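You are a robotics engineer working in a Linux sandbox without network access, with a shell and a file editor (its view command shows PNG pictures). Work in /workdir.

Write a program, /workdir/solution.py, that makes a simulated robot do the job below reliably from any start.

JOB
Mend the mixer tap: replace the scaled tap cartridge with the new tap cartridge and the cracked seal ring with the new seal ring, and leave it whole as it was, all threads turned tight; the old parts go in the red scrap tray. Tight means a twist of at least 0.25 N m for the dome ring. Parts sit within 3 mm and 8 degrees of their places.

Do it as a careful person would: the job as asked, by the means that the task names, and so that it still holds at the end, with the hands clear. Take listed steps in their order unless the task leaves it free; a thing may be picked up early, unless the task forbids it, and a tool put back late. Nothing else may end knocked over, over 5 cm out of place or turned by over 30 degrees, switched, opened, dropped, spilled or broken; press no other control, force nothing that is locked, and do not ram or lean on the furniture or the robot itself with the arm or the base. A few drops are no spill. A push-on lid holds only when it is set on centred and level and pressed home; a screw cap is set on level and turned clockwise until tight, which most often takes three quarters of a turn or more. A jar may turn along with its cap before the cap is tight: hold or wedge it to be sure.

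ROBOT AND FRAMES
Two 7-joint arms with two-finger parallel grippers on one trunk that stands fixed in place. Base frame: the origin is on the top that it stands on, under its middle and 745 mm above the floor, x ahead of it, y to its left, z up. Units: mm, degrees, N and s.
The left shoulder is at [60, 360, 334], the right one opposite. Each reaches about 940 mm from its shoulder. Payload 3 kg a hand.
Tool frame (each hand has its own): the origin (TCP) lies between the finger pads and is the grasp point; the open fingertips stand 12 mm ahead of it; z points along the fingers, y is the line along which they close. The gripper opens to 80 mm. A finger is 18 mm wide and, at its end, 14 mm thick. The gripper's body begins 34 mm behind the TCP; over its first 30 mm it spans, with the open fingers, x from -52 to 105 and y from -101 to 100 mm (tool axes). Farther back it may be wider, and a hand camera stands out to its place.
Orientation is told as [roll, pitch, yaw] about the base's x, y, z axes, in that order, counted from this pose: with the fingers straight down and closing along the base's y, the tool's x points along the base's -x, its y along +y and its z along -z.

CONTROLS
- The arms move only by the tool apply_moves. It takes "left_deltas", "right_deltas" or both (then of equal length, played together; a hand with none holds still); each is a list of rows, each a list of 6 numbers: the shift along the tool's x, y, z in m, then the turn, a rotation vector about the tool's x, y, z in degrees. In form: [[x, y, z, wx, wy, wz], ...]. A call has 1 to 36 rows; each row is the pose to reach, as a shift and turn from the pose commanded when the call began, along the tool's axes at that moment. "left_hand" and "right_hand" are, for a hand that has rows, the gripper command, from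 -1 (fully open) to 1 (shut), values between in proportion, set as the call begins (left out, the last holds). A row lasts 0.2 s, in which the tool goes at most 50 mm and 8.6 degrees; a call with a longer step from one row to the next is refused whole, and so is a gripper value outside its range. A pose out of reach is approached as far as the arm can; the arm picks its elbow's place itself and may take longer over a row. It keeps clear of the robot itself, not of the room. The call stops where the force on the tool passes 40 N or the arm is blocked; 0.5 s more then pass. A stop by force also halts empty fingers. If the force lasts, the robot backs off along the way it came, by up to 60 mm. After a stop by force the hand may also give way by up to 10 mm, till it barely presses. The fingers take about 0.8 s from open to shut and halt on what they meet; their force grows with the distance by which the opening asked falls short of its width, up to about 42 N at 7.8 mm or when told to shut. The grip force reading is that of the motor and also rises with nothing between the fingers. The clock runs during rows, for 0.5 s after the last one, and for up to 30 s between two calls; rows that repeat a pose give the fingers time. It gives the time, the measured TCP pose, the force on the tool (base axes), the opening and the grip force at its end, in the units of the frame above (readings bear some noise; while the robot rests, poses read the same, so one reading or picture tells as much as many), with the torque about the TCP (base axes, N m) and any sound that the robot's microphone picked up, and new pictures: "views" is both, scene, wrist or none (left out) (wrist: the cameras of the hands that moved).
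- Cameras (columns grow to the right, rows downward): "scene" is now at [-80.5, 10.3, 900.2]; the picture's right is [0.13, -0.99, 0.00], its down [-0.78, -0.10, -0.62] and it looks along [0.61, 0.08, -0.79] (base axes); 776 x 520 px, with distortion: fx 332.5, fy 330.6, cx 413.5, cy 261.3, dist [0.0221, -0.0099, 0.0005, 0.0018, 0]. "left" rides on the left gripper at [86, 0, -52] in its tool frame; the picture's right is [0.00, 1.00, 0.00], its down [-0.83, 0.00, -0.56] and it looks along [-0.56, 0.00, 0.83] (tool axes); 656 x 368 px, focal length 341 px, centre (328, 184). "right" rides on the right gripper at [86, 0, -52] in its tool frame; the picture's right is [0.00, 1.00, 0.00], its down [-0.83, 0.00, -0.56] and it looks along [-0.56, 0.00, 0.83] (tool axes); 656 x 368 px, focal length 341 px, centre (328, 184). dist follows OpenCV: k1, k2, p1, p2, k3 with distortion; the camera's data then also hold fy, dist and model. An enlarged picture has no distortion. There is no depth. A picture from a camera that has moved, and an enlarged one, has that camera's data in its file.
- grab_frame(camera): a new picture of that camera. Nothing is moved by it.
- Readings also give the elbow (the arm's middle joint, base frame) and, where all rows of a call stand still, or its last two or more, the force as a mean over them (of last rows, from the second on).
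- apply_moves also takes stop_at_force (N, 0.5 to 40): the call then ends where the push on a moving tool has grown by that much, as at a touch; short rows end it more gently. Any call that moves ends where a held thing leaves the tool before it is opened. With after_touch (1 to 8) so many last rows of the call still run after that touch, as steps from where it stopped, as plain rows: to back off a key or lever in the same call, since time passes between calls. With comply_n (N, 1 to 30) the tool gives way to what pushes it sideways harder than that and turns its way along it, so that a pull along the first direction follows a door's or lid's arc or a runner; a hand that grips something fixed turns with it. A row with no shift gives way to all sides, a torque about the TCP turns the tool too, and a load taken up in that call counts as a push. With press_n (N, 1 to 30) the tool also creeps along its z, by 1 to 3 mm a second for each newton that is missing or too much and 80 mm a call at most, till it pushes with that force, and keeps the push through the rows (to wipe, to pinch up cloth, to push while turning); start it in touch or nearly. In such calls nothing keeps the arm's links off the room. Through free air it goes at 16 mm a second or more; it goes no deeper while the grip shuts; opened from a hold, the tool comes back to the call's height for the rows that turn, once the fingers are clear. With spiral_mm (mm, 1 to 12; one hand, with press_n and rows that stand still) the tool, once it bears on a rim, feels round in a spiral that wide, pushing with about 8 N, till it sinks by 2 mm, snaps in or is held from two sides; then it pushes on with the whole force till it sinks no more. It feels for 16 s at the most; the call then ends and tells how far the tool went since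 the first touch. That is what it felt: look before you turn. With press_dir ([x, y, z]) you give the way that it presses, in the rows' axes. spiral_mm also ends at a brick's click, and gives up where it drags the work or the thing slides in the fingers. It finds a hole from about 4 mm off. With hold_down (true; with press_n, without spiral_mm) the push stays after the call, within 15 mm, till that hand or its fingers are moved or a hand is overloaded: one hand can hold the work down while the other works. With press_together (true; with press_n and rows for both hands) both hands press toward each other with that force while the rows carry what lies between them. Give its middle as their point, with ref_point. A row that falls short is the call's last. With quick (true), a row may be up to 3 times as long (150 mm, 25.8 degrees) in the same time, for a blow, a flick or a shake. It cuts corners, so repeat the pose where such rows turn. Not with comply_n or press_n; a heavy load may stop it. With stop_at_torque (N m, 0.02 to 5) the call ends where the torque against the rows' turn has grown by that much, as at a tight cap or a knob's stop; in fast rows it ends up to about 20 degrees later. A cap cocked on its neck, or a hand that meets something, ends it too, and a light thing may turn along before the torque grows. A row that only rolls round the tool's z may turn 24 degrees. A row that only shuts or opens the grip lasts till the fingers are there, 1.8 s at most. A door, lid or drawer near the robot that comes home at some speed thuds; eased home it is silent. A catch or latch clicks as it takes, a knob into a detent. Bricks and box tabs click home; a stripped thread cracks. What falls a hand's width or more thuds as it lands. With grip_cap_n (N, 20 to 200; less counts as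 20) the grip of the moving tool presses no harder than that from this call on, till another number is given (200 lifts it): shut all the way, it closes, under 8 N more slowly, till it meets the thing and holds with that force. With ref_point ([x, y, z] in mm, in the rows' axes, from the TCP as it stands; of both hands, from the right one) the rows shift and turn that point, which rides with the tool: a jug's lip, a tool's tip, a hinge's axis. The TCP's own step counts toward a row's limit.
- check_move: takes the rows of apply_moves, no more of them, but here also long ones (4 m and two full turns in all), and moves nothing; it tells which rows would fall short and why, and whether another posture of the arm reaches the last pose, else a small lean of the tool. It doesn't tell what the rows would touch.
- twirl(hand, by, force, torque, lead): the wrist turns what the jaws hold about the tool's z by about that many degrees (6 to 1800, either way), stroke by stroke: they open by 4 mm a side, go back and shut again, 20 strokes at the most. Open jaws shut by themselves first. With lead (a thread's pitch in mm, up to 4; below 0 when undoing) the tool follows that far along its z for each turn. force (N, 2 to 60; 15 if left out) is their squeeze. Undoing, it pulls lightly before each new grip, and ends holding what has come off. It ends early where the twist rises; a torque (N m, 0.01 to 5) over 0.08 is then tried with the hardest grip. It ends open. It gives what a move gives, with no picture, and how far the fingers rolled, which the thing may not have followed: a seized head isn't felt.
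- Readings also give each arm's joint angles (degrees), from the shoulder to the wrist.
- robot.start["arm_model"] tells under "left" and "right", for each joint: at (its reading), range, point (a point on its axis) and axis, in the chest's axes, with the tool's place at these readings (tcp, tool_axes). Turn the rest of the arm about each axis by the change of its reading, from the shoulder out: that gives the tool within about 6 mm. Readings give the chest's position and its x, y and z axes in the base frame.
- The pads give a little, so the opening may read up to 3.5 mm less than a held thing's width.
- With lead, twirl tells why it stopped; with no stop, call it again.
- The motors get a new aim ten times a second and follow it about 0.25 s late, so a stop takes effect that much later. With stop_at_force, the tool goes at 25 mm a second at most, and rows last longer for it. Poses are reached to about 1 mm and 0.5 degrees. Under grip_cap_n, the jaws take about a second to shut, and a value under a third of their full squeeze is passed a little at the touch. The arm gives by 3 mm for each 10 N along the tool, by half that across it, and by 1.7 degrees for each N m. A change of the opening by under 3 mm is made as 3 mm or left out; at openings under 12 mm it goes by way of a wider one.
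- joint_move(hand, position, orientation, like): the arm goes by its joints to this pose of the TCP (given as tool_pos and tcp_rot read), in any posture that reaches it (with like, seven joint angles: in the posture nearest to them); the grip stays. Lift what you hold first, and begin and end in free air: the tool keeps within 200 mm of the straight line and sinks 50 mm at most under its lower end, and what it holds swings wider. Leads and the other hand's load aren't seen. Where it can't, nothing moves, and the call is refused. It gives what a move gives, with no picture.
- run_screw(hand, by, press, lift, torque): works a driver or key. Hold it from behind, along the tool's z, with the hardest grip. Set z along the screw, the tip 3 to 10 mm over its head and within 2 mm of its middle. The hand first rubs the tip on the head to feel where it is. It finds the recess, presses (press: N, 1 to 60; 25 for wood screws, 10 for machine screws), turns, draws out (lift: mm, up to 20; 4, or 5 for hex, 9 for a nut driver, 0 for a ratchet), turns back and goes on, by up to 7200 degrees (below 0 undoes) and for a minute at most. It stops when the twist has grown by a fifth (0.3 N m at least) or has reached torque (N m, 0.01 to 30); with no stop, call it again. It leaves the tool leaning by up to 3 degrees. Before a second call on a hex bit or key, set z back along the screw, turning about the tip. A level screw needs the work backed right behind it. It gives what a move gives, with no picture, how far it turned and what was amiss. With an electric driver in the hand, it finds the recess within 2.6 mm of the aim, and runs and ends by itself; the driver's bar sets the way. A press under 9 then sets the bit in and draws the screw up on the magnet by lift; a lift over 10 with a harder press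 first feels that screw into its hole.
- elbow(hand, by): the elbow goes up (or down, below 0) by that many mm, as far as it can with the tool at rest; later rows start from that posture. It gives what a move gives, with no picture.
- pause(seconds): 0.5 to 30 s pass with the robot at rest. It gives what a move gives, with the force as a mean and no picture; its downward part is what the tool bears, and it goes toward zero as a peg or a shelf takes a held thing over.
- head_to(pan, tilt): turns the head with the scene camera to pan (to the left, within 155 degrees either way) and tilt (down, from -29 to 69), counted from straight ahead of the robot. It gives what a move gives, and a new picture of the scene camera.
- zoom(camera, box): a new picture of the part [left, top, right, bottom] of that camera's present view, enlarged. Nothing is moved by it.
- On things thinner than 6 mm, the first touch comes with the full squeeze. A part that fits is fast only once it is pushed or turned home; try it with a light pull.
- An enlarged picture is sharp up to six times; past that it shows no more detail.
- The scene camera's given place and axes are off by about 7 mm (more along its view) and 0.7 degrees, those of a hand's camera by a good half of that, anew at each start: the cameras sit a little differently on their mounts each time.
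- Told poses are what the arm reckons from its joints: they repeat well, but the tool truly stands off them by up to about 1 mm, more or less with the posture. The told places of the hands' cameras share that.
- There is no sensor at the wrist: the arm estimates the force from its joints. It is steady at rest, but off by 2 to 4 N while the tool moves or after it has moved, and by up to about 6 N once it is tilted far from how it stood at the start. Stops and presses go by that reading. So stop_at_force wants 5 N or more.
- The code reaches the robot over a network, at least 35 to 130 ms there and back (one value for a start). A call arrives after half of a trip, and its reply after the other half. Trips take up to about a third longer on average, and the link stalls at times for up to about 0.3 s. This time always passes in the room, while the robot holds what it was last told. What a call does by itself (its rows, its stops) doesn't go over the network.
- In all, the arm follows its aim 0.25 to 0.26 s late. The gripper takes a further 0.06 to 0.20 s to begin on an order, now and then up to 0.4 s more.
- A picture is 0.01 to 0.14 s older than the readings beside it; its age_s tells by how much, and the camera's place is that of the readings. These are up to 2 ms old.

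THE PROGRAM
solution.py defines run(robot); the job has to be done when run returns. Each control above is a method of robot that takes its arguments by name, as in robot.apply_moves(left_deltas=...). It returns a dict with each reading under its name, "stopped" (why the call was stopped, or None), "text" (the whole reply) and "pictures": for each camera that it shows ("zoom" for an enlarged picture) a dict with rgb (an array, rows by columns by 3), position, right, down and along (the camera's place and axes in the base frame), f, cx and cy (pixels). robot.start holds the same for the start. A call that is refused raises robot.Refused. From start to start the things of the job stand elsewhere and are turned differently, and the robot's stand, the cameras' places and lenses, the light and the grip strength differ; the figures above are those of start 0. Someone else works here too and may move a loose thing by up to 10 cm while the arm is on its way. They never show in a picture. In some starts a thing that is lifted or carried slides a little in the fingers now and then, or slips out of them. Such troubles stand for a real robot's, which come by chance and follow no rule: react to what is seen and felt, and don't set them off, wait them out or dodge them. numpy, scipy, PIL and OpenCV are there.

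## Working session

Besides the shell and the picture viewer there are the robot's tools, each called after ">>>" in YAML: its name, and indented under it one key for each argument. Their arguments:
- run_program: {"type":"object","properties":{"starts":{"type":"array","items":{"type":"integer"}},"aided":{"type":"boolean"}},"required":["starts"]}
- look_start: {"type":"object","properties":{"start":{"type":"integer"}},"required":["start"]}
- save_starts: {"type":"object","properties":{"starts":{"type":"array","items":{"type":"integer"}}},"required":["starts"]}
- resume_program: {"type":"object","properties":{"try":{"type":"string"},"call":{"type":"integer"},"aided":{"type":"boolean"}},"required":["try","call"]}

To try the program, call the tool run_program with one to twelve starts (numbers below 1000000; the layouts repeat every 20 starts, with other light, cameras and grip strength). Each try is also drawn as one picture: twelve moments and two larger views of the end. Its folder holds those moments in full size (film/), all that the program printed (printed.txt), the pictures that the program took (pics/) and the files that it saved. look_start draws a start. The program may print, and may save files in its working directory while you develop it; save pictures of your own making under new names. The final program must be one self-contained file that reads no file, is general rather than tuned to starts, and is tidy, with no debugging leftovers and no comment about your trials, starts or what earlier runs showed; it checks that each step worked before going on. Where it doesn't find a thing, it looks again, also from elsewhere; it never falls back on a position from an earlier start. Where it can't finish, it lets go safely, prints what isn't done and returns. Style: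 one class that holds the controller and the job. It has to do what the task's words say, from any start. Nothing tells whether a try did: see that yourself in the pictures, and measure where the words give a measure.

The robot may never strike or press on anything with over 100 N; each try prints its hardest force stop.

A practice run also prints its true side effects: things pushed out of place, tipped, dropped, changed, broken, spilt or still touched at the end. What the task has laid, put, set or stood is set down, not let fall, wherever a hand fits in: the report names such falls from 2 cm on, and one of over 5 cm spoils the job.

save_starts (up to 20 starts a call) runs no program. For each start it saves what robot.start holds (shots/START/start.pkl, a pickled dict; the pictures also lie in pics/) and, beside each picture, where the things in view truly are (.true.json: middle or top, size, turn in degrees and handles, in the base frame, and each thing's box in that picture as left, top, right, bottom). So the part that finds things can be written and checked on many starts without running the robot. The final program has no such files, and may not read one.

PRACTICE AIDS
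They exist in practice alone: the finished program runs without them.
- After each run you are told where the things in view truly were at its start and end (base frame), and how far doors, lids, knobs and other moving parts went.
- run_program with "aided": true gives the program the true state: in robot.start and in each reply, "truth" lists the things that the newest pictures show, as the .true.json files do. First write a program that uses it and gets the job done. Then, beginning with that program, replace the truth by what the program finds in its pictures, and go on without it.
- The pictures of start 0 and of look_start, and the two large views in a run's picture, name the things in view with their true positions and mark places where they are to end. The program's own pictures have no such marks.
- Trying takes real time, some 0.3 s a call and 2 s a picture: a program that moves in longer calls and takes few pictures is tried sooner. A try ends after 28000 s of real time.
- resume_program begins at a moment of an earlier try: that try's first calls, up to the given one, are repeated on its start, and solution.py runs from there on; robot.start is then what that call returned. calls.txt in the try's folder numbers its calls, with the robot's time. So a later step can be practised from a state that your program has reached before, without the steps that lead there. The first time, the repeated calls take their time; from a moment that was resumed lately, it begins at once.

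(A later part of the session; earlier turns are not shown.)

```bash
cd /workdir && python3 -c "
import json,pickle
import numpy as np
for s in range(20):
    T={}
    for c in ('scene','left','right'):
        for t in json.load(open(f'shots/{s}/pics/000_{c}.true.json'))['things']: T[t['name']]=t
    d=pickle.load(open(f'shots/{s}/start.pkl','rb'))
    b=T['mixer tap board']; a=np.radians(b['yaw']); R=np.array([[np.cos(a),np.sin(a)],[-np.sin(a),np.cos(a)]])
    f=lambda n:(np.round(R@(np.array(T[n]['centre'][:2])-b['centre'][:2])).astype(int).tolist(),T[n]['yaw'],T[n]['tilt']) if n in T else None
    print(s,'board',b['centre'][:2],b['yaw'],'cart',f('tap cartridge'),'seal',f('seal ring'),'dome',f('dome ring'),'tray',f('scrap tray'),'leaf',f('mixer tap leaflet'), [n for n in T if n not in ('tap cartridge','seal ring','dome ring','scrap tray','mixer tap leaflet','red scrap tray','tap body','tap lever','mixer tap board')])
    print('     L',d['left_tool_pos'],d['left_tcp_rot'],'R',d['right_tool_pos'],d['right_tcp_rot'],d['head pan, tilt'],d['scene']['position'] if 'scene' in d else d['pictures']['scene']['position'])
"
python3 -c "
from PIL import Image
ims=[Image.open(f'/workdir/shots/{s}/pics/000_scene.png').crop((230,150,610,450)) for s in range(20)]
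W=Image.new('RGB',(380*5,300*4))
for i,m in enumerate(ims): W.paste(m,((i%5)*380,(i//5)*300))
W.save('/workdir/m_scene.png')
"
```

```text
0 board [513.0, 11.0] 45.0 cart ([67, 115], -72.0, 0) seal ([205, 65], 45.0, 0) dome ([-1, 15], 45.0, 0) tray ([170, -58], 45.0, 0) leaf ([-55, 288], 44.0, 0) ['blue pyjama top']
     L [474.7, 330.9, 366.2] [0.0, 0.0, 0.0] R [620.2, -132.4, 306.5] [0.0, 0.1, 0.0] [7.4, 51.9] [-80.5  10.3 900.2]
1 board [513.0, 11.0] 45.0 cart ([110, 33], -11.0, 0) seal ([205, 65], 45.0, 0) dome ([-1, 15], 45.0, 0) tray ([170, -58], 45.0, 0) leaf ([-78, 276], 54.0, 0) []
     L [505.0, 224.4, 397.4] [0.0, 0.1, 0.0] R [636.6, -136.0, 291.4] [0.0, 0.0, 0.0] [-0.2, 52.9] [-8.080e+01 -3.000e-01  8.988e+02]
2 board [442.0, 11.0] 45.0 cart ([143, 49], 19.0, 0) seal ([205, 65], 45.0, 0) dome ([-1, 15], 45.0, 0) tray ([170, -58], 45.0, 0) leaf None ['blue pyjama top']
     L [558.2, 363.1, 369.3] [0.1, 0.0, -0.1] R [505.0, -121.3, 357.5] [0.0, 0.0, 0.0] [24.1, 46.4] [-81.7  35.1 908.1]
3 board [513.0, 11.0] 45.0 cart ([168, 120], -131.0, 0) seal ([205, 65], 45.0, 0) dome ([-1, 15], 45.0, 0) tray ([197, -28], -129.0, 0) leaf ([-80, 278], 49.0, 0) ['blue pyjama top']
     L [523.1, 315.6, 306.3] [0.1, 0.1, -0.1] R [523.0, -145.7, 297.9] [0.1, 0.0, 0.0] [11.1, 52.6] [-82.   15.3 899.2]
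4 board [442.0, 11.0] 45.0 cart ([109, 49], 74.0, 0) seal ([205, 65], 45.0, 0) dome ([-1, 15], 45.0, 0) tray ([170, -58], 45.0, 0) leaf ([-33, 257], 42.0, 0) ['blue pyjama top']
     L [481.3, 285.8, 309.3] [0.0, 0.0, 0.0] R [569.8, -121.1, 328.7] [0.1, 0.0, -0.1] [3.6, 54.0] [-82.2   4.8 897.2]
5 board [513.0, 11.0] 45.0 cart ([28, 111], 180.0, 0) seal ([205, 65], 45.0, 0) dome ([-1, 15], 45.0, 0) tray ([170, -58], 45.0, 0) leaf None []
     L [630.8, 284.0, 327.2] [0.0, 0.1, 0.1] R [558.8, -155.4, 349.5] [0.0, 0.0, -0.1] [4.8, 54.1] [-82.5   6.5 897.1]
6 board [442.0, 11.0] 45.0 cart ([30, 115], -174.0, 0) seal ([205, 65], 45.0, 0) dome ([-1, 15], 45.0, 0) tray ([170, -58], 45.0, 0) leaf ([-12, 285], 39.0, 0) ['blue pyjama top']
     L [483.5, 338.3, 336.2] [0.0, 0.1, 0.1] R [603.5, -190.3, 359.8] [0.0, 0.0, 0.0] [-15.7, 58.0] [-89.5 -19.9 891.9]
7 board [442.0, 11.0] 45.0 cart ([322, 112], -42.0, 90) seal ([205, 65], 45.0, 0) dome ([-1, 15], 45.0, 0) tray ([148, -66], -134.0, 0) leaf ([3, 288], 53.0, 0) ['blue pyjama top']
     L [457.0, 281.1, 349.4] [0.0, 0.0, 0.0] R [635.5, -155.1, 374.4] [0.0, 0.1, 0.0] [5.7, 54.9] [-83.5   7.7 896. ]
8 board [442.0, 11.0] 45.0 cart ([95, 78], -77.0, 0) seal ([205, 65], 45.0, 0) dome ([-1, 15], 45.0, 0) tray ([126, -69], 142.0, 0) leaf ([-22, 298], 31.0, 0) []
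     L [530.6, 270.5, 354.8] [0.0, 0.1, 0.0] R [668.4, -174.5, 394.7] [0.0, 0.0, 0.0] [12.7, 55.9] [-83.7  17.2 891.1]
9 board [407.0, 46.0] 45.0 cart ([137, 107], 117.0, 0) seal ([205, 65], 45.0, 0) dome ([0, 16], 45.0, 0) tray ([170, -58], 45.0, 0) leaf None ['blue pyjama top']
     L [531.3, 415.1, 322.5] [0.0, 0.0, 0.0] R [666.8, -46.7, 357.2] [0.0, 0.0, -0.1] [9.3, 55.7] [-85.   12.2 895. ]
10 board [442.0, 11.0] 45.0 cart ([243, 120], -34.0, 0) seal ([205, 65], 45.0, 0) dome ([-1, 15], 45.0, 0) tray ([175, -28], -125.0, 0) leaf None ['blue pyjama top']
     L [571.0, 377.4, 324.1] [0.0, -0.1, 0.0] R [544.9, -113.5, 354.2] [0.0, 0.0, 0.0] [7.7, 54.2] [-83.   10.5 896.9]
11 board [442.0, 11.0] 45.0 cart ([309, 32], 136.0, 90) seal ([205, 65], 45.0, 0) dome ([-1, 15], 45.0, 0) tray ([170, -58], 45.0, 0) leaf None []
     L [605.0, 325.0, 368.8] [0.0, 0.0, 0.0] R [647.9, -223.3, 299.2] [0.0, 0.0, 0.0] [2.8, 53.8] [-81.9   3.8 897.5]
12 board [513.0, 11.0] 45.0 cart ([315, 62], -45.0, 90) seal ([205, 65], 45.0, 0) dome ([-1, 15], 45.0, 0) tray ([170, -58], 45.0, 0) leaf ([-93, 261], 51.0, 0) ['blue pyjama top']
     L [507.4, 326.7, 345.5] [0.0, 0.0, 0.0] R [499.5, -182.1, 353.9] [0.0, 0.0, 0.1] [13.2, 52.5] [-82.5  18.2 899.3]
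13 board [407.0, -25.0] 45.0 cart ([102, 81], -122.0, 0) seal ([205, 65], 45.0, 0) dome ([0, 16], 45.0, 0) tray ([163, -49], -154.0, 0) leaf ([4, 272], 45.0, 0) ['blue pyjama top']
     L [528.6, 300.5, 332.2] [0.0, 0.0, 0.0] R [645.9, -218.4, 298.7] [0.0, 0.0, 0.0] [18.6, 44.9] [-77.4  27.8 910.3]
14 board [442.0, 81.0] 45.0 cart ([144, 102], 122.0, 0) seal ([205, 65], 45.0, 0) dome ([0, 16], 45.0, 0) tray ([170, -57], 45.0, 0) leaf ([-15, 244], 44.0, 0) ['blue pyjama top']
     L [514.9, 432.3, 325.7] [-0.1, -0.1, 0.1] R [564.1, -84.5, 366.3] [-0.1, 0.0, 0.0] [8.4, 54.4] [-83.4  11.4 896.7]
15 board [513.0, 11.0] 45.0 cart ([148, 33], -47.0, 0) seal ([205, 65], 45.0, 0) dome ([-1, 15], 45.0, 0) tray ([170, -58], 45.0, 0) leaf ([-59, 276], 37.0, 0) ['blue pyjama top']
     L [547.2, 370.6, 329.6] [0.0, 0.0, 0.0] R [532.1, -119.7, 373.4] [0.0, 0.0, 0.0] [7.0, 51.9] [-80.3   9.9 900.1]
16 board [513.0, 11.0] 45.0 cart ([8, 120], -142.0, 0) seal ([205, 65], 45.0, 0) dome ([-1, 15], 45.0, 0) tray ([170, -58], 45.0, 0) leaf ([-57, 262], 43.0, 0) ['blue pyjama top']
     L [578.1, 311.3, 301.2] [0.0, 0.0, 0.0] R [513.1, -170.3, 336.4] [0.0, 0.0, 0.0] [-1.2, 54.7] [-82.9  -1.6 896.2]
17 board [442.0, 11.0] 45.0 cart ([95, 114], -75.0, 0) seal ([205, 65], 45.0, 0) dome ([-1, 15], 45.0, 0) tray ([124, -44], -48.0, 0) leaf ([3, 263], 41.0, 0) []
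     L [521.9, 332.8, 375.4] [0.0, 0.0, 0.2] R [575.8, -187.3, 364.6] [0.0, 0.1, -0.1] [14.9, 57.6] [-88.8  19.  892.5]
18 board [442.0, 11.0] 45.0 cart ([83, 99], 79.0, 0) seal ([205, 65], 45.0, 0) dome ([-1, 15], 45.0, 0) tray ([136, -59], 151.0, 0) leaf ([-23, 275], 48.0, 0) []
     L [526.1, 256.9, 385.4] [0.0, 0.0, 0.0] R [662.2, -154.7, 301.8] [0.0, 0.0, 0.0] [9.0, 54.9] [-84.1  12.  896. ]
19 board [442.0, 11.0] 45.0 cart ([145, 60], 30.0, 0) seal ([205, 65], 45.0, 0) dome ([-1, 15], 45.0, 0) tray ([170, -58], 45.0, 0) leaf None []
     L [623.9, 312.2, 328.0] [0.0, 0.0, -0.1] R [495.0, -180.4, 376.7] [0.1, 0.0, -0.1] [-1.8, 56.1] [-84.6  -2.3 894.4]
```

View /workdir/m_scene.png

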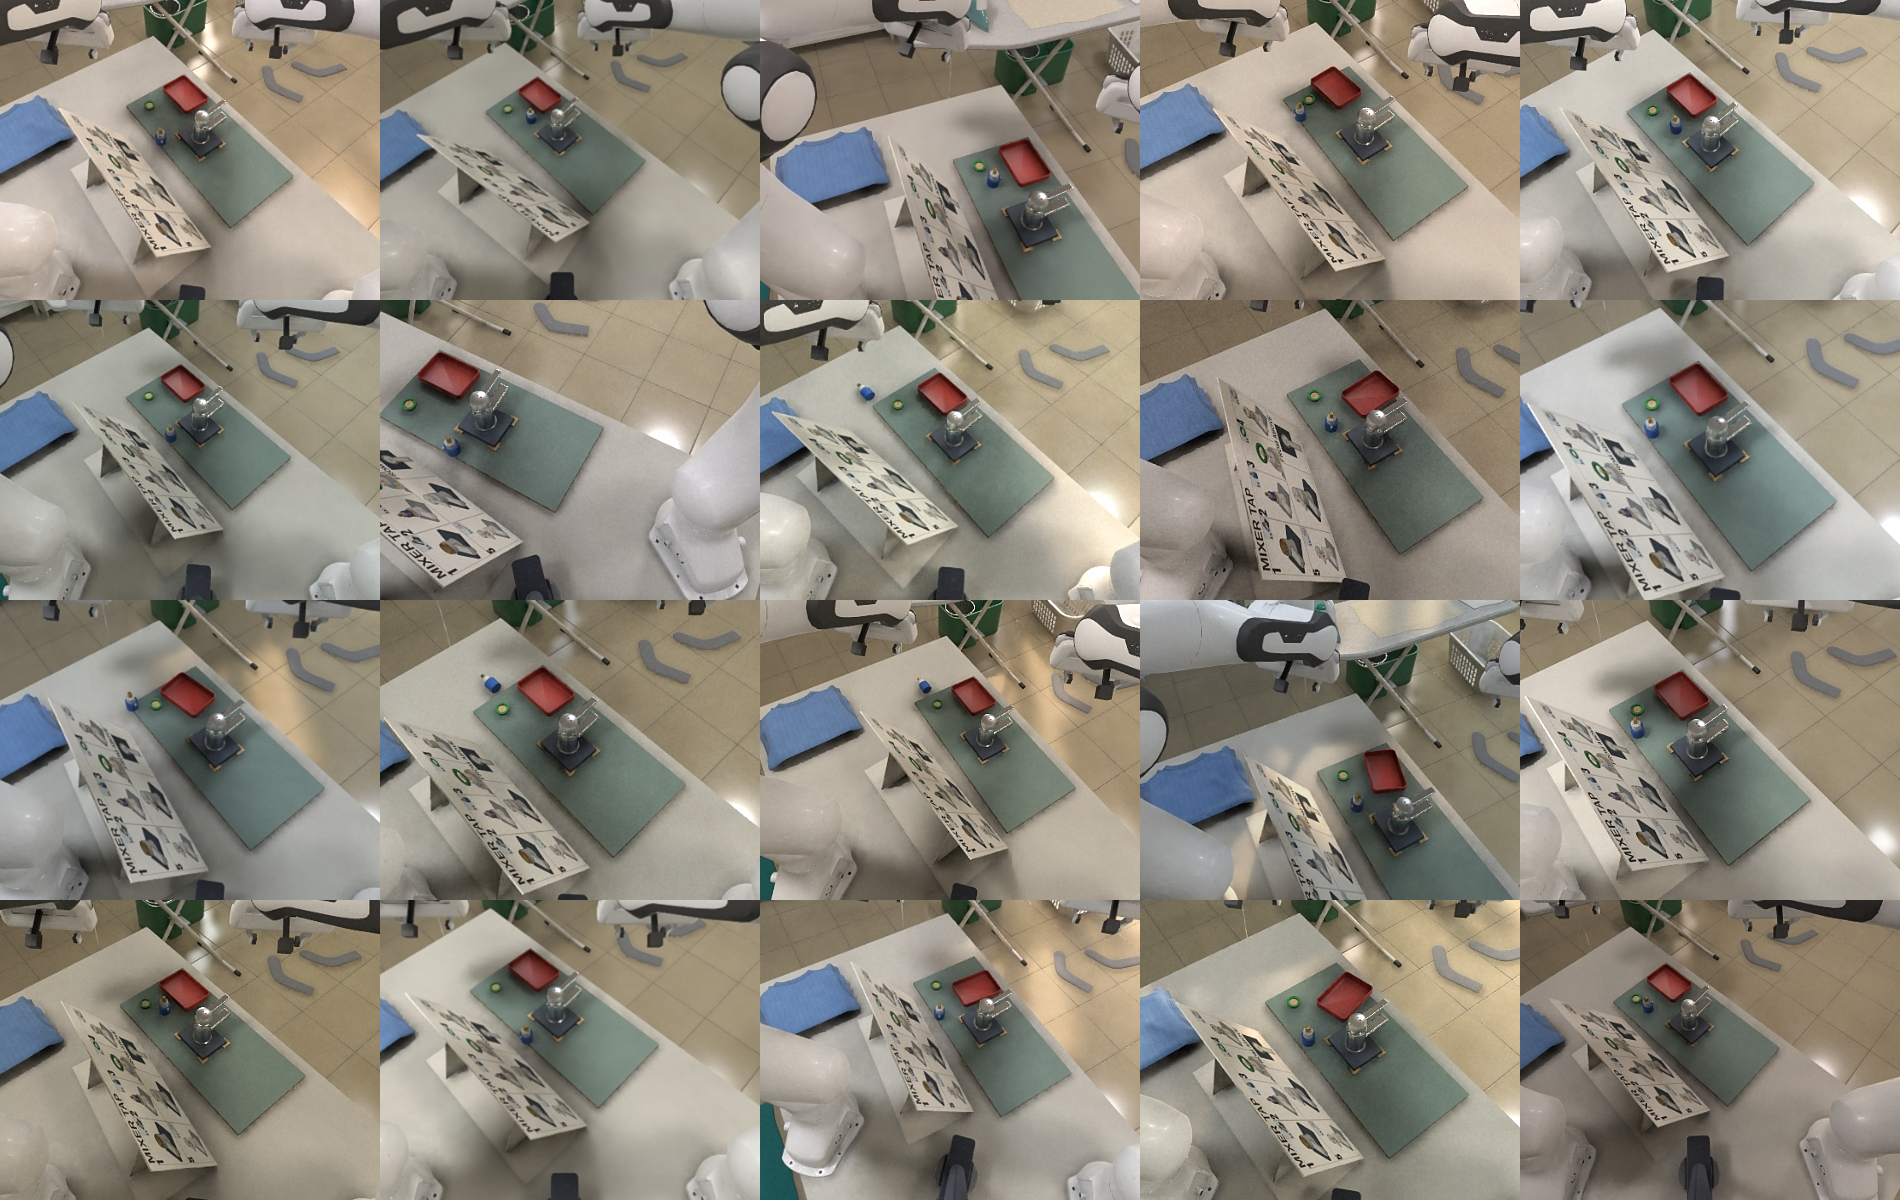

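```bash
mkdir -p /workdir/dev && cd /workdir && cat > dev/base.py <<'EOF'
import numpy as np, cv2
from scipy.spatial.transform import Rotation as Rot
from PIL import Image
R0 = np.diag([-1.0, 1.0, -1.0])
def ori(roll, pitch, yaw):
    return Rot.from_euler('xyz', [roll, pitch, yaw], degrees=True).as_matrix() @ R0
def rpy(R):
    return Rot.from_matrix(R @ R0).as_euler('xyz', degrees=True)
CAM_P = np.array([86., 0, -52]); CAM_A = np.array([-0.5605, 0, 0.8282])
class B:
    def __init__(s, robot):
        s.r = robot; s.last = robot.start; s.T = {}
        s.cmd = {h: (np.array(s.last[h+'_tool_pos'], float), ori(*s.last[h+'_tcp_rot'])) for h in ('left', 'right')}
        s.note(robot.start)
    def note(s, o):
        s.last = o
        tr = o.get('truth')
        if tr:
            for t in (tr['things'] if isinstance(tr, dict) else tr): s.T[t['name']] = t
        return o
    def pose(s, h):
        return np.array(s.last[h+'_tool_pos'], float), ori(*s.last[h+'_tcp_rot'])
    def show(s, h, tag=''):
        o = s.last
        print(tag, 't', o['clock'], 'p', o[h+'_tool_pos'], 'r', o[h+'_tcp_rot'], 'F', o[h+'_wrist_force'], 'T', o[h+'_ft_torque'], 'w', o[h+'_grip_width'], 'g', o[h+'_grip_force'], 'j', o[h+'_joint angles'], 'stop', o['stopped'], [ (k,v) for k,v in o.items() if 'sound' in k or 'heard' in k])
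    def go(s, h, p=None, R=None, grip=None, step=40., ang=8., hold=0, **kw):
        p0, Ra = s.cmd[h]
        p = p0 if p is None else np.array(p, float); R = Ra if R is None else R
        d = Ra.T @ (p - p0); w = Rot.from_matrix(Ra.T @ R).as_rotvec(degrees=True)
        n = int(max(1, np.ceil(np.linalg.norm(d)/step), np.ceil(np.linalg.norm(w)/ang)))
        rows = [list(np.r_[d*k/n/1000, w*k/n]) for k in range(1, n+1)]
        rows += [rows[-1]]*hold
        a = {h+'_deltas': [[float(v) for v in r] for r in rows]}
        if grip is not None: a[h+'_hand'] = float(1 - grip/40.)
        o = s.note(s.r.apply_moves(**a, **kw))
        if o['stopped'] or any(k in kw for k in ('press_n', 'comply_n')): s.cmd[h] = s.pose(h)
        else: s.cmd[h] = (p, R)
        return o
    def sync(s, h): s.cmd[h] = s.pose(h)
    def look_at(s, h, target, dist, R):
        p = np.array(target, float) - R @ (CAM_P + CAM_A*dist)
        return s.go(h, p, R)
    def pic(s, cam, name):
        o = s.note(s.r.grab_frame(camera=cam)); P = o['pictures'][cam]
        Image.fromarray(P['rgb']).save(name+'.png'); return P
    def zoom(s, cam, box, name):
        o = s.note(s.r.zoom(camera=cam, box=[int(b) for b in box])); P = o['pictures']['zoom']
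        Image.fromarray(P['rgb']).save(name+'.png'); return P
    def zoom_at(s, h, X, half, name):
        p, R = s.pose(h); c = p + R @ CAM_P; a = R @ CAM_A; r = R[:, 1]; d = np.cross(a, r)
        v = np.array(X, float) - c; z = v @ a; u = 328 + 341*(v@r)/z; w = 184 + 341*(v@d)/z; k = 341*half/z
        return s.zoom(h, [max(0,u-k), max(0,w-k), min(656,u+k), min(368,w+k)], name)
def tilted(yaw, tilt):
    "tool heading yaw; the fingers lean forward (away from the camera side) by tilt"
    return Rot.from_euler('z', yaw, degrees=True).as_matrix() @ ori(0, -tilt, 0)
EOF
cat > dev/e1.py <<'EOF'
def run(robot):
    b = B(robot)
    print(type(robot.start.get('truth')), str(robot.start.get('truth'))[:300])
    L = np.array(b.T['mixer tap leaflet']['centre']); D = np.array(b.T['dome ring']['centre'])
    b.go('left', [560, 520, 400])
    b.go('right', [600, -100, 350], tilted(134, 0)); b.show('right')
    b.look_at('right', L + [10, -10, 0], 400, tilted(134, 15)); b.show('right')
    b.pic('right', 'leaf')
    for i, x in enumerate((130, 260, 390)):
        for j, y in enumerate((60, 170)):
            P = b.zoom('right', [x, y, x+150, y+130], f'leaf_{i}{j}')
            print(P['rgb'].shape, {k: v for k, v in P.items() if k != 'rgb'})
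    b.go('right', [600, -100, 350], tilted(134, 0)); b.show('right')
    b.look_at('right', D, 220, tilted(45, 15)); b.show('right')
    b.pic('right', 'tap45')
    b.zoom_at('right', D, 90, 'tap45z')
    C = np.array(b.T['tap cartridge']['centre']); S = np.array(b.T['seal ring']['centre'])
    b.zoom_at('right', C, 45, 'cart45z')
    b.zoom_at('right', S, 45, 'seal45z')
    print(b.last['text'])
EOF
cat dev/base.py dev/e1.py > solution.py
```

```text
(no output)
```

>>> run_program:
  starts: [0]
  aided: true

```text
start 0: the program crashed; ended at 15 s after 13 calls; force stops 0; side effects: none; picture: runs/002_start0/film.png
truly, at the start (base frame, mm): tap cartridge middle [479.0, 140.0, 46.0], turned -72.0 degrees; seal ring middle [612.0, 202.0, 23.0], turned 45.0 degrees; dome ring middle [502.0, 21.0, 98.0], turned 45.0 degrees; tap lever middle [525.0, -2.0, 131.0], turned 45.0 degrees; red scrap tray top [674.0, 90.0, 16.0], turned 45.0 degrees; tap body middle [521.0, 2.0, 54.0], turned 45.0 degrees; mixer tap board middle [513.0, 11.0, 11.0], turned 45.0 degrees; scrap tray middle [674.0, 90.0, 25.0], turned 45.0 degrees; mixer tap leaflet middle [270.0, 176.0, 133.0], turned 44.0 degrees; blue pyjama top middle [421.0, 582.0, 39.0], its own corners (two of the hem, then the upper outer ends) [[609.0, 566.0, 2.0], [404.0, 769.0, 2.0], [387.0, 647.0, 47.0], [481.0, 546.0, 47.0]], the middle of its top edge [491.0, 654.0, 47.0], 43% lying open
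truly, at the end (base frame, mm): tap cartridge middle [479.0, 140.0, 46.0], turned -72.0 degrees; seal ring middle [612.0, 202.0, 23.0], turned 45.0 degrees; dome ring middle [502.0, 21.0, 98.0], turned 45.0 degrees; tap lever middle [525.0, -2.0, 131.0], turned 45.0 degrees; red scrap tray top [674.0, 90.0, 16.0], turned 45.0 degrees; tap body middle [521.0, 2.0, 54.0], turned 45.0 degrees; mixer tap board middle [513.0, 11.0, 11.0], turned 45.0 degrees; mixer tap leaflet middle [270.0, 176.0, 133.0], turned 44.0 degrees; scrap tray middle [674.0, 90.0, 25.0], turned 45.0 degrees; blue pyjama top middle [421.0, 582.0, 39.0], its own corners (two of the hem, then the upper outer ends) [[609.0, 566.0, 2.0], [404.0, 769.0, 2.0], [387.0, 647.0, 47.0], [481.0, 546.0, 47.0]], the middle of its top edge [491.0, 654.0, 47.0], 43% lying open
 656, 3) {'position': array([490.1, -51.5, 394.4]), 'right': array([-0.7199, -0.6941,  0.0041]), 'down': array([-0.4513,  0.4726,  0.757 ]), 'along': array([-0.5273,  0.5432, -0.6534]), 'f': 964.7, 'cx': 676.2, 'cy': 351.0, 'age_s': 0.03}
(368, 656, 3) {'position': array([490.1, -51.5, 394.3]), 'right': array([-0.72  , -0.694 ,  0.0043]), 'down': array([-0.4509,  0.4725,  0.7573]), 'along': array([-0.5275,  0.5434, -0.6531]), 'f': 964.7, 'cx': 676.2, 'cy': 39.6, 'age_s': 0.021}
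(368, 656, 3) {'position': array([490. , -51.4, 394.3]), 'right': array([-0.7199, -0.6941,  0.0044]), 'down': array([-0.4508,  0.4725,  0.7573]), 'along': array([-0.5277,  0.5433, -0.653 ]), 'f': 964.7, 'cx': 308.2, 'cy': 351.0, 'age_s': 0.035}
(368, 656, 3) {'position': array([490. , -51.4, 394.3]), 'right': array([-0.7198, -0.6942,  0.0044]), 'down': array([-0.4509,  0.4725,  0.7572]), 'along': array([-0.5277,  0.5431, -0.6531]), 'f': 964.7, 'cx': 308.2, 'cy': 39.6, 'age_s': 0.025}
(368, 656, 3) {'position': array([490. , -51.4, 394.3]), 'right': array([-0.7198, -0.6942,  0.0044]), 'down': array([-0.451 ,  0.4725,  0.7572]), 'along': array([-0.5277,  0.5431, -0.6532]), 'f': 964.7, 'cx': -59.8, 'cy': 351.0, 'age_s': 0.016}
(368, 656, 3) {'position': array([490. , -51.4, 394.3]), 'right': array([-0.7198, -0.6942,  0.0044]), 'down': array([-0.4511,  0.4725,  0.7571]), 'along': array([-0.5276,  0.5431, -0.6532]), 'f': 964.7, 'cx': -59.8, 'cy': 39.6, 'age_s': 0.029}
 t 11.4 p [599.1, -98.7, 350.7] r [0.1, 0.0, 134.0] F [0.6, -0.1, 0.1] T [-0.02, 0.11, 0.03] w 79.9 g 0.1 j [10.1, 8.4, 16.7, 105.3, -2.7, 66.7, -106.3] stop None []
 t 15.3 p [453.0, -28.5, 214.5] r [0.0, -14.9, 45.0] F [-1.6, 0.9, 1.1] T [-0.21, 0.05, -0.06] w 79.9 g 0.0 j [17.4, -0.4, 22.8, 143.6, 3.6, 21.9, -8.0] stop None []
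Traceback (most recent call last):
  File "solution.py", line 71, in run
    b.zoom_at('right', D, 90, 'tap45z')
    ~~~~~~~~~^^^^^^^^^^^^^^^^^^^^^^^^^^
  File "solution.py", line 50, in zoom_at
    p, R = s.pose(h); c = p + R @ CAM_P; a = R @ CAM_A; r = R[:, 1]; d = np.cross(a, r)
           ~~~~~~^^^
  File "solution.py", line 22, in pose
    return np.array(s.last[h+'_tool_pos'], float), ori(*s.last[h+'_tcp_rot'])
                    ~~~~~~^^^^^^^^^^^^^^^
KeyError: 'right_tool_pos'
```

```bash
cd /workdir && ls -R runs/002_start0; cat runs/002_start0/calls.txt; head -c 1500 runs/002_start0/printed.txt
```

```text
runs/002_start0:
calls.txt
film
film.png
leaf.png
leaf_00.png
leaf_01.png
leaf_10.png
leaf_11.png
leaf_20.png
leaf_21.png
pics
printed.txt
solution.py
tap45.png

runs/002_start0/film:
00_0s.png
01_0s.png
02_6s.png
03_6s.png
04_6s.png
05_6s.png
06_11s.png
07_11s.png
08_11s.png
09_11s.png
10_15s.png
11_15s.png

runs/002_start0/pics:
000_left.json
000_left.png
000_right.json
000_right.png
000_scene.json
000_scene.png
005_right.json
005_right.png
006_zoom.json
006_zoom.png
007_zoom.json
007_zoom.png
008_zoom.json
008_zoom.png
009_zoom.json
009_zoom.png
010_zoom.json
010_zoom.png
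011_zoom.json
011_zoom.png
015_right.json
015_right.png
1 1.9 s apply_moves
2 5.9 s apply_moves
3 7.6 s apply_moves
4 7.7 s grab_frame
5 7.8 s zoom
6 8.0 s zoom
7 8.2 s zoom
8 8.4 s zoom
9 8.6 s zoom
10 8.8 s zoom
11 11.4 s apply_moves
12 15.3 s apply_moves
13 15.4 s grab_frame
<class 'list'> [{'name': 'tap cartridge', 'centre': [479.0, 140.0, 46.0], 'size': [35.0, 38.0, 68.0], 'yaw': -72.0, 'tilt': 0, 'foot_top_z': [12.0, 80.0]}, {'name': 'seal ring', 'centre': [612.0, 202.0, 23.0], 'size': [37.0, 37.0, 6.0], 'yaw': 45.0, 'tilt': 0, 'foot_top_z': [20.0, 26.0]}, {'name': 'dome ring', 'ce
 t 5.9 p [599.9, -100.0, 349.9] r [0.0, 0.1, 134.0] F [-0.4, -0.3, -0.9] T [-0.1, 0.13, -0.15] w 79.9 g 0.2 j [9.9, 8.5, 16.8, 105.5, -2.8, 66.4, -106.4] stop None []
 t 7.6 p [422.8, 18.4, 366.6] r [0.2, -14.8, 133.9] F [-0.1, 0.8, 0.9] T [0.01, -0.06, -0.08] w 79.9 g 0.1 j [16.7, -5.4, 24.0, 119.5, 18.4, 67.6, -100.7] stop None []
(368, 656, 3) {'position': array([490.1, -51.5, 394.4]), 'right': array([-0.7199, -0.6941,  0.0041]), 'down': array([-0.4513,  0.4726,  0.757 ]), 'along': array([-0.5273,  0.5432, -0.6534]), 'f': 964.7, 'cx': 676.2, 'cy': 351.0, 'age_s': 0.03}
(368, 656, 3) {'position': array([490.1, -51.5, 394.3]), 'right': array([-0.72  , -0.694 ,  0.0043]), 'down': array([-0.4509,  0.4725,  0.7573]), 'along': array([-0.5275,  0.5434, -0.6531]), 'f': 964.7, 'cx': 676.2, 'cy': 39.6, 'age_s': 0.021}
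(368, 656, 3) {'position': array([490. , -51.4, 394.3]), 'right': array([-0.7199, -0.6941,  0.0044]), 'down': array([-0.4508,  0.4725,  0.7573]), 'along': array([-0.5277,  0.5433, -0.653 ]), 'f': 964.7, 'cx': 308.2, 'cy': 351.0, 'age_s': 0.035}
(368, 656, 3) {'position': array([490. , -51.4, 394.3]), 'right': array([-0.7198, -0.6942,  0.0044]), 'down': array(
```

View /workdir/runs/002_start0/leaf.png

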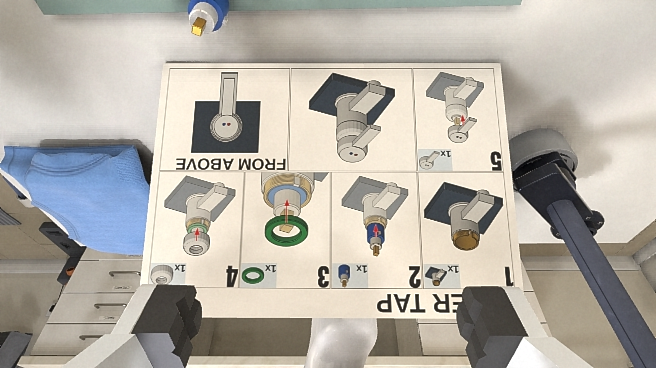

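View /workdir/runs/002_start0/tap45.png

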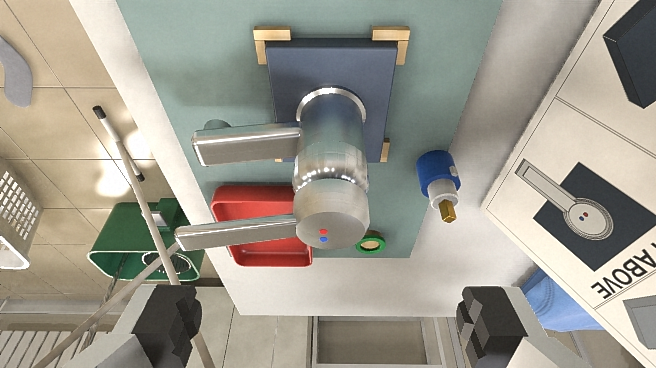

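```bash
cd /workdir/runs/002_start0 && python3 -c "
from PIL import Image
import json
W=Image.new('RGB',(1400,700))
for i in range(6,12):
    j=json.load(open(f'pics/{i:03d}_zoom.json'))
    W.paste(Image.open(f'pics/{i:03d}_zoom.png'),(int(680-j['cx']),int(351-j['cy'])))
W.save('/workdir/v.png')"
```

```text
(no output)
```

View /workdir/v.png

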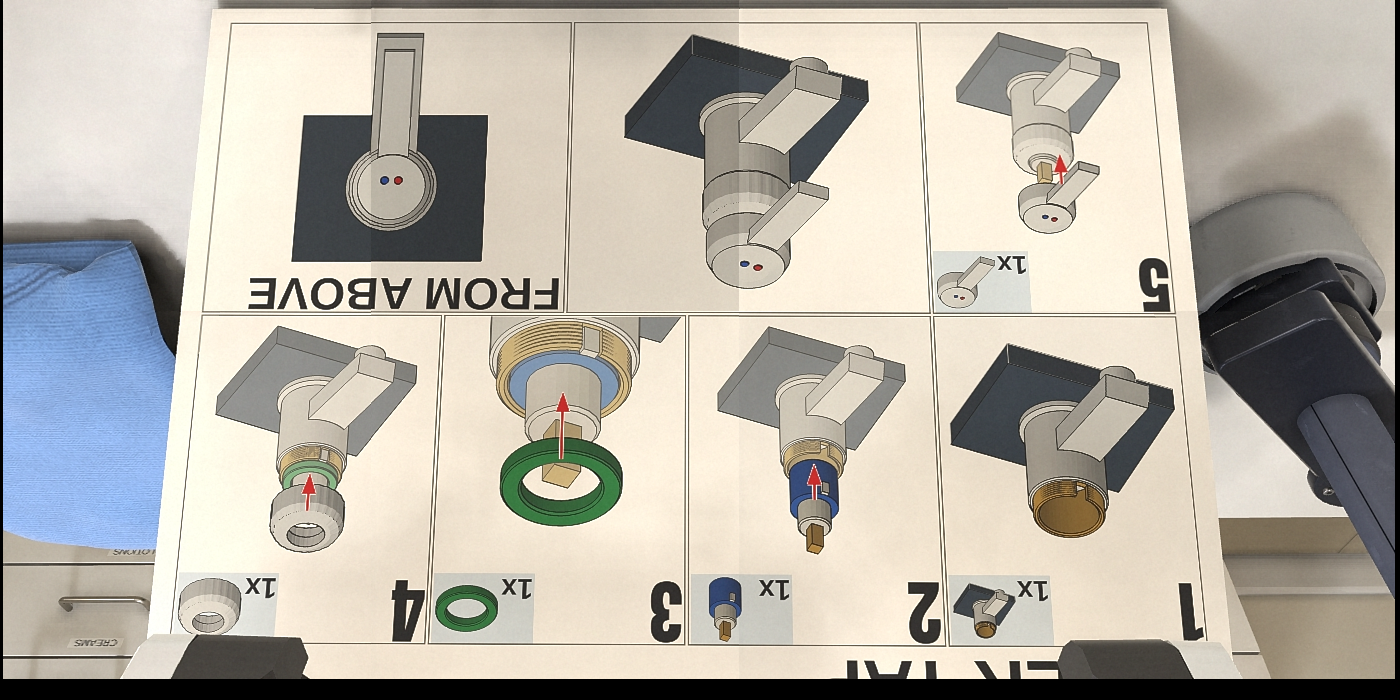

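```bash
cd /workdir && python3 - <<'EOF'
s=open('dev/base.py').read()
s=s.replace("        s.last = o\n        tr","        s.last = {**s.last, **o}\n        tr")
open('dev/base.py','w').write(s)
EOF
cat > dev/e1.py <<'EOF'
def run(robot):
    b = B(robot)
    D = np.array(b.T['dome ring']['centre'])
    C = np.array(b.T['tap cartridge']['centre']); S = np.array(b.T['seal ring']['centre'])
    b.go('left', [560, 520, 400])
    b.go('right', [600, -100, 350], tilted(45, 0)); b.show('right')
    b.look_at('right', D + [0,0,0], 230, tilted(45, 35)); b.show('right')
    b.pic('right', 'tap45')
    b.zoom_at('right', D, 70, 'tap45z')
    b.zoom_at('right', C, 45, 'cart45z')
    b.go('right', [500, -50, 330], tilted(45, 0)); b.show('right')
    b.look_at('right', C, 220, tilted(-30, 10)); b.show('right')
    b.pic('right', 'cartb')
    b.zoom_at('right', C, 45, 'cartbz')
    b.go('right', [600, 150, 300], tilted(45, 0)); b.show('right')
    b.look_at('right', S, 160, tilted(135, 15)); b.show('right')
    b.pic('right', 'seal')
    b.zoom_at('right', S, 30, 'sealz')
    b.go('right', [600, 0, 330], tilted(135, 0)); b.show('right')
    b.look_at('right', D + [0,0,0], 260, tilted(135, 20)); b.show('right')
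    b.pic('right', 'tap135')
    b.zoom_at('right', D, 70, 'tap135z')
    print(b.last['text'])
EOF
cat dev/base.py dev/e1.py > solution.py
cat > dev/mont.py <<'EOF'
import sys
from PIL import Image
out=sys.argv[1]; cols=int(sys.argv[2]); fs=sys.argv[3:]
ims=[Image.open(f).convert('RGB') for f in fs]
w=max(i.width for i in ims); h=max(i.height for i in ims)
W=Image.new('RGB',(w*cols,h*((len(ims)+cols-1)//cols)))
for k,m in enumerate(ims): W.paste(m,((k%cols)*w,(k//cols)*h))
W.save(out)
EOF
```

```text
(no output)
```

>>> run_program:
  starts: [0]
  aided: true

```text
start 0: the program ran to its end; ended at 24 s after 18 calls; force stops 0; side effects: none; picture: runs/003_start0/film.png
truly, at the start (base frame, mm): tap cartridge middle [479.0, 140.0, 46.0], turned -72.0 degrees; seal ring middle [612.0, 202.0, 23.0], turned 45.0 degrees; dome ring middle [502.0, 21.0, 98.0], turned 45.0 degrees; tap lever middle [525.0, -2.0, 131.0], turned 45.0 degrees; red scrap tray top [674.0, 90.0, 16.0], turned 45.0 degrees; tap body middle [521.0, 2.0, 54.0], turned 45.0 degrees; mixer tap board middle [513.0, 11.0, 11.0], turned 45.0 degrees; scrap tray middle [674.0, 90.0, 25.0], turned 45.0 degrees; mixer tap leaflet middle [270.0, 176.0, 133.0], turned 44.0 degrees; blue pyjama top middle [421.0, 582.0, 39.0], its own corners (two of the hem, then the upper outer ends) [[609.0, 566.0, 2.0], [404.0, 769.0, 2.0], [387.0, 647.0, 47.0], [481.0, 546.0, 47.0]], the middle of its top edge [491.0, 654.0, 47.0], 43% lying open
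truly, at the end (base frame, mm): tap cartridge middle [479.0, 140.0, 46.0], turned -72.0 degrees; seal ring middle [612.0, 202.0, 23.0], turned 45.0 degrees; dome ring middle [502.0, 21.0, 98.0], turned 45.0 degrees; tap lever middle [525.0, -2.0, 131.0], turned 45.0 degrees; red scrap tray top [674.0, 90.0, 16.0], turned 45.0 degrees; tap body middle [521.0, 2.0, 54.0], turned 45.0 degrees; mixer tap board middle [513.0, 11.0, 11.0], turned 45.0 degrees; scrap tray middle [674.0, 90.0, 25.0], turned 45.0 degrees; blue pyjama top middle [421.0, 582.0, 39.0], its own corners (two of the hem, then the upper outer ends) [[609.0, 566.0, 2.0], [404.0, 769.0, 2.0], [387.0, 647.0, 47.0], [481.0, 546.0, 47.0]], the middle of its top edge [491.0, 654.0, 47.0], 43% lying open; mixer tap leaflet middle [270.0, 176.0, 133.0], turned 44.0 degrees; folded pyjama top middle [430.0, 591.0, 10.0], turned 44.0 degrees
 t 3.8 p [600.2, -99.7, 349.9] r [-0.1, 0.1, 44.9] F [-0.2, 0.4, 0.5] T [0.04, 0.29, 0.06] w 79.9 g 0.1 j [15.8, 8.3, 10.6, 105.4, -1.7, 66.5, -18.0] stop None []
 t 6.6 p [420.6, -59.9, 187.3] r [0.0, -34.7, 44.8] F [-1.1, 1.5, 0.1] T [-0.19, -0.05, 0.15] w 79.9 g 0.1 j [41.5, 2.9, 7.5, 140.2, 130.9, -3.5, -127.7] stop None []
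 t 11.2 p [500.5, -49.5, 330.1] r [0.0, 0.4, 44.7] F [-0.7, 0.6, -0.9] T [-0.02, 0.02, 0.21] w 79.9 g 0.1 j [119.7, 39.5, -97.8, 117.4, 40.7, 74.2, -38.5] stop None []
 t 13.9 p [427.2, 170.1, 167.6] r [-0.1, -9.9, -30.1] F [0.4, 1.2, -0.5] T [-0.11, 0.17, 0.12] w 79.9 g 0.0 j [113.9, 56.4, -68.8, 102.6, 49.2, 60.3, 59.3] stop None []
 t 16.9 p [600.7, 150.4, 299.9] r [0.0, 0.0, 45.0] F [-0.4, 1.0, -0.4] T [-0.25, 0.2, -0.08] w 79.9 g 0.1 j [73.4, 50.0, -52.0, 64.3, 37.5, 81.5, -17.4] stop None []
 t 19.9 p [629.7, 184.1, 100.1] r [0.1, -15.3, 135.0] F [-0.6, 1.7, 1.9] T [-0.3, -0.04, 0.04] w 79.9 g 0.0 j [52.9, 68.3, -26.7, 48.3, 42.3, 72.4, -108.6] stop None []
 t 22.6 p [600.5, 0.2, 329.9] r [0.0, 0.0, 135.0] F [0.6, 0.7, 0.5] T [-0.18, -0.09, -0.09] w 79.9 g 0.1 j [75.8, 25.8, -50.5, 94.2, 20.9, 70.0, -114.1] stop None []
 t 23.8 p [581.0, -57.3, 231.1] r [-0.1, -19.9, 135.0] F [0.0, 1.6, 1.8] T [-0.02, -0.1, 0.1] w 79.9 g 0.1 j [64.2, 25.8, -44.0, 106.1, 38.9, 68.9, -132.1] stop None []
2.00 times; it has an f, cx and cy of its own
```

```bash
cd /workdir/runs/003_start0 && python3 ../../dev/mont.py /workdir/v.png 2 tap45z.png tap135z.png cart45z.png cartbz.png seal.png sealz.png
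```

```text
(no output)
```

View /workdir/v.png

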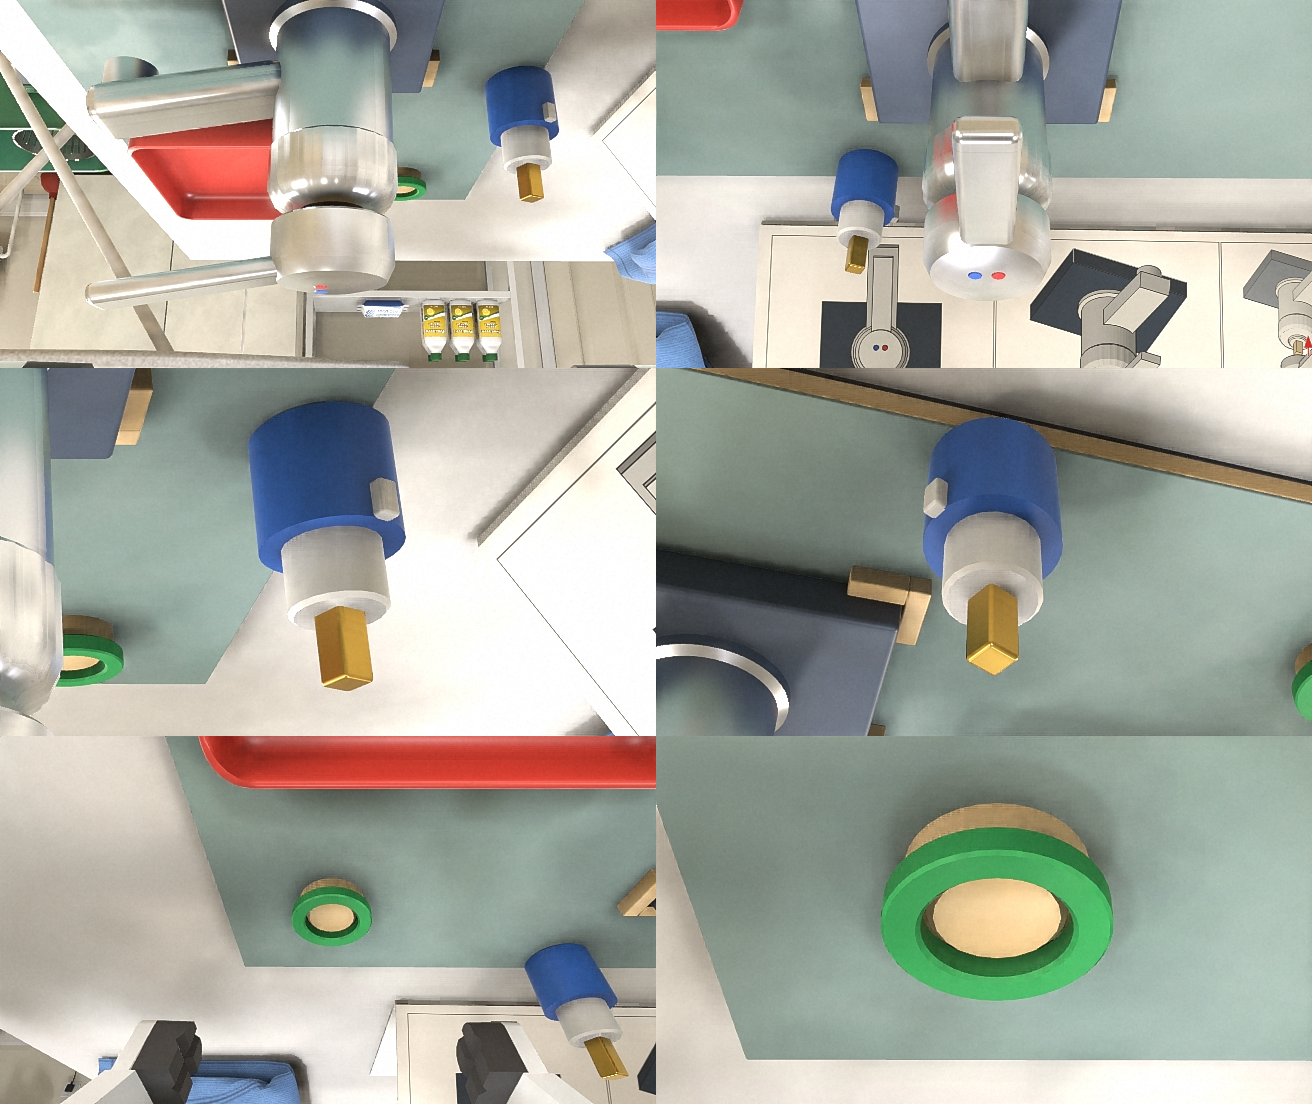

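View /workdir/runs/003_start0/film.png

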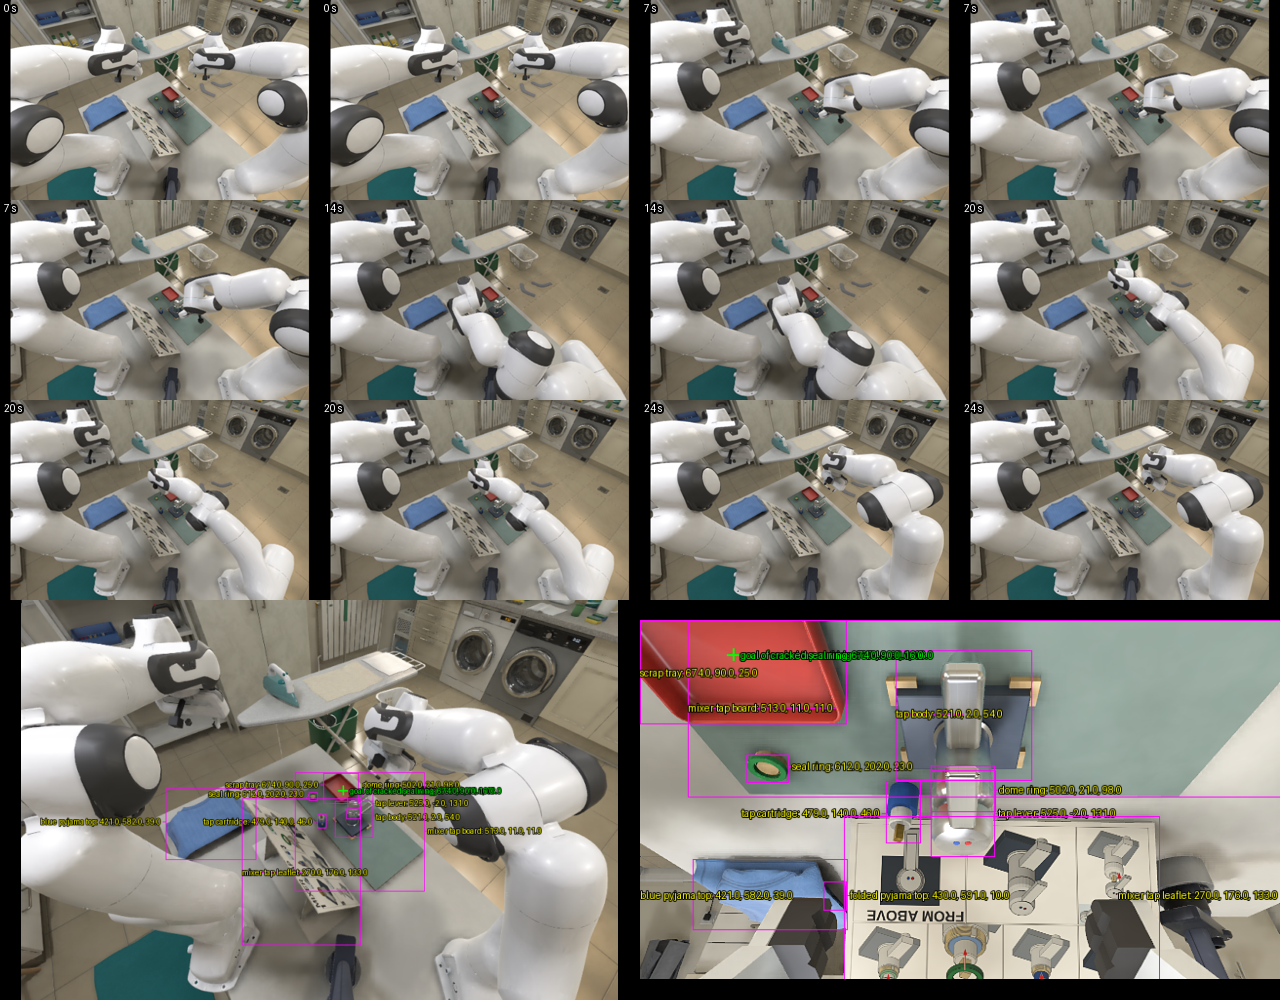

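```bash
cd /workdir && cat >> dev/base.py <<'EOF'
def settle(b, h, p, R, tol=0.25, n=3):
    for k in range(n):
        q, Q = b.pose(h)
        e = np.array(p) - q; w = Rot.from_matrix(R @ Q.T)
        if np.linalg.norm(e) < tol and np.degrees(w.magnitude()) < 0.2: break
        c, C = b.cmd[h]
        b.go(h, c + e, w.as_matrix() @ C, hold=1)
        print('   settle', np.round(e, 2), '->', np.round(np.array(p) - b.pose(h)[0], 2))
def tr(b, *names):
    for n in names: print('   TRUE', b.T.get(n))
BX = np.array([1, 1, 0])/np.sqrt(2); BY = np.array([-1, 1, 0])/np.sqrt(2); Z = np.array([0, 0, 1.])
EOF
cat > dev/e2.py <<'EOF'
def run(robot):
    b = B(robot); h = 'right'
    A = np.array([502.4, 21.4, 0]); R = tilted(135, 0)
    b.go('left', [560, 520, 400])
    b.go(h, A + 260*Z, R); b.show(h)
    b.go(h, A + 170*Z, R); b.show(h); settle(b, h, A + 170*Z, R)
    b.pic(h, 'a0')
    b.go(h, b.cmd[h][0] - 43*Z, grip=70, step=15); b.show(h); settle(b, h, A + 127*Z, R)
    b.pic(h, 'a1')
    b.go(h, grip=0, hold=5); b.show(h, 'gripped')
    for k in range(10):
        b.go(h, b.cmd[h][0] + 2*Z, hold=2); b.show(h, 'pull')
    b.go(h, b.cmd[h][0] + 40*Z, step=10, views='both'); b.show(h, 'up'); print(b.last['text'])
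    tr(b, 'tap lever', 'tap body', 'dome ring')
    b.pic(h, 'a2')
    P = A - 190*BX + 20*BY
    b.go(h, P + 187*Z); b.show(h)
    b.go(h, P + 40*Z); b.show(h)
    b.go(h, P + 15*Z, step=2, stop_at_force=6); b.show(h, 'down')
    b.go(h, grip=70, hold=4); b.show(h, 'open')
    b.go(h, P + 120*Z); b.pic(h, 'a3'); tr(b, 'tap lever')
    b.go(h, P + 200*Z)
    b.go(h, A + 200*Z); b.pic(h, 'a4')
    b.go(h, A + 150*Z); b.pic(h, 'a5'); tr(b, 'tap body', 'dome ring'); print(b.T.keys())
EOF
cat dev/base.py dev/e2.py > solution.py
```

```text
(no output)
```

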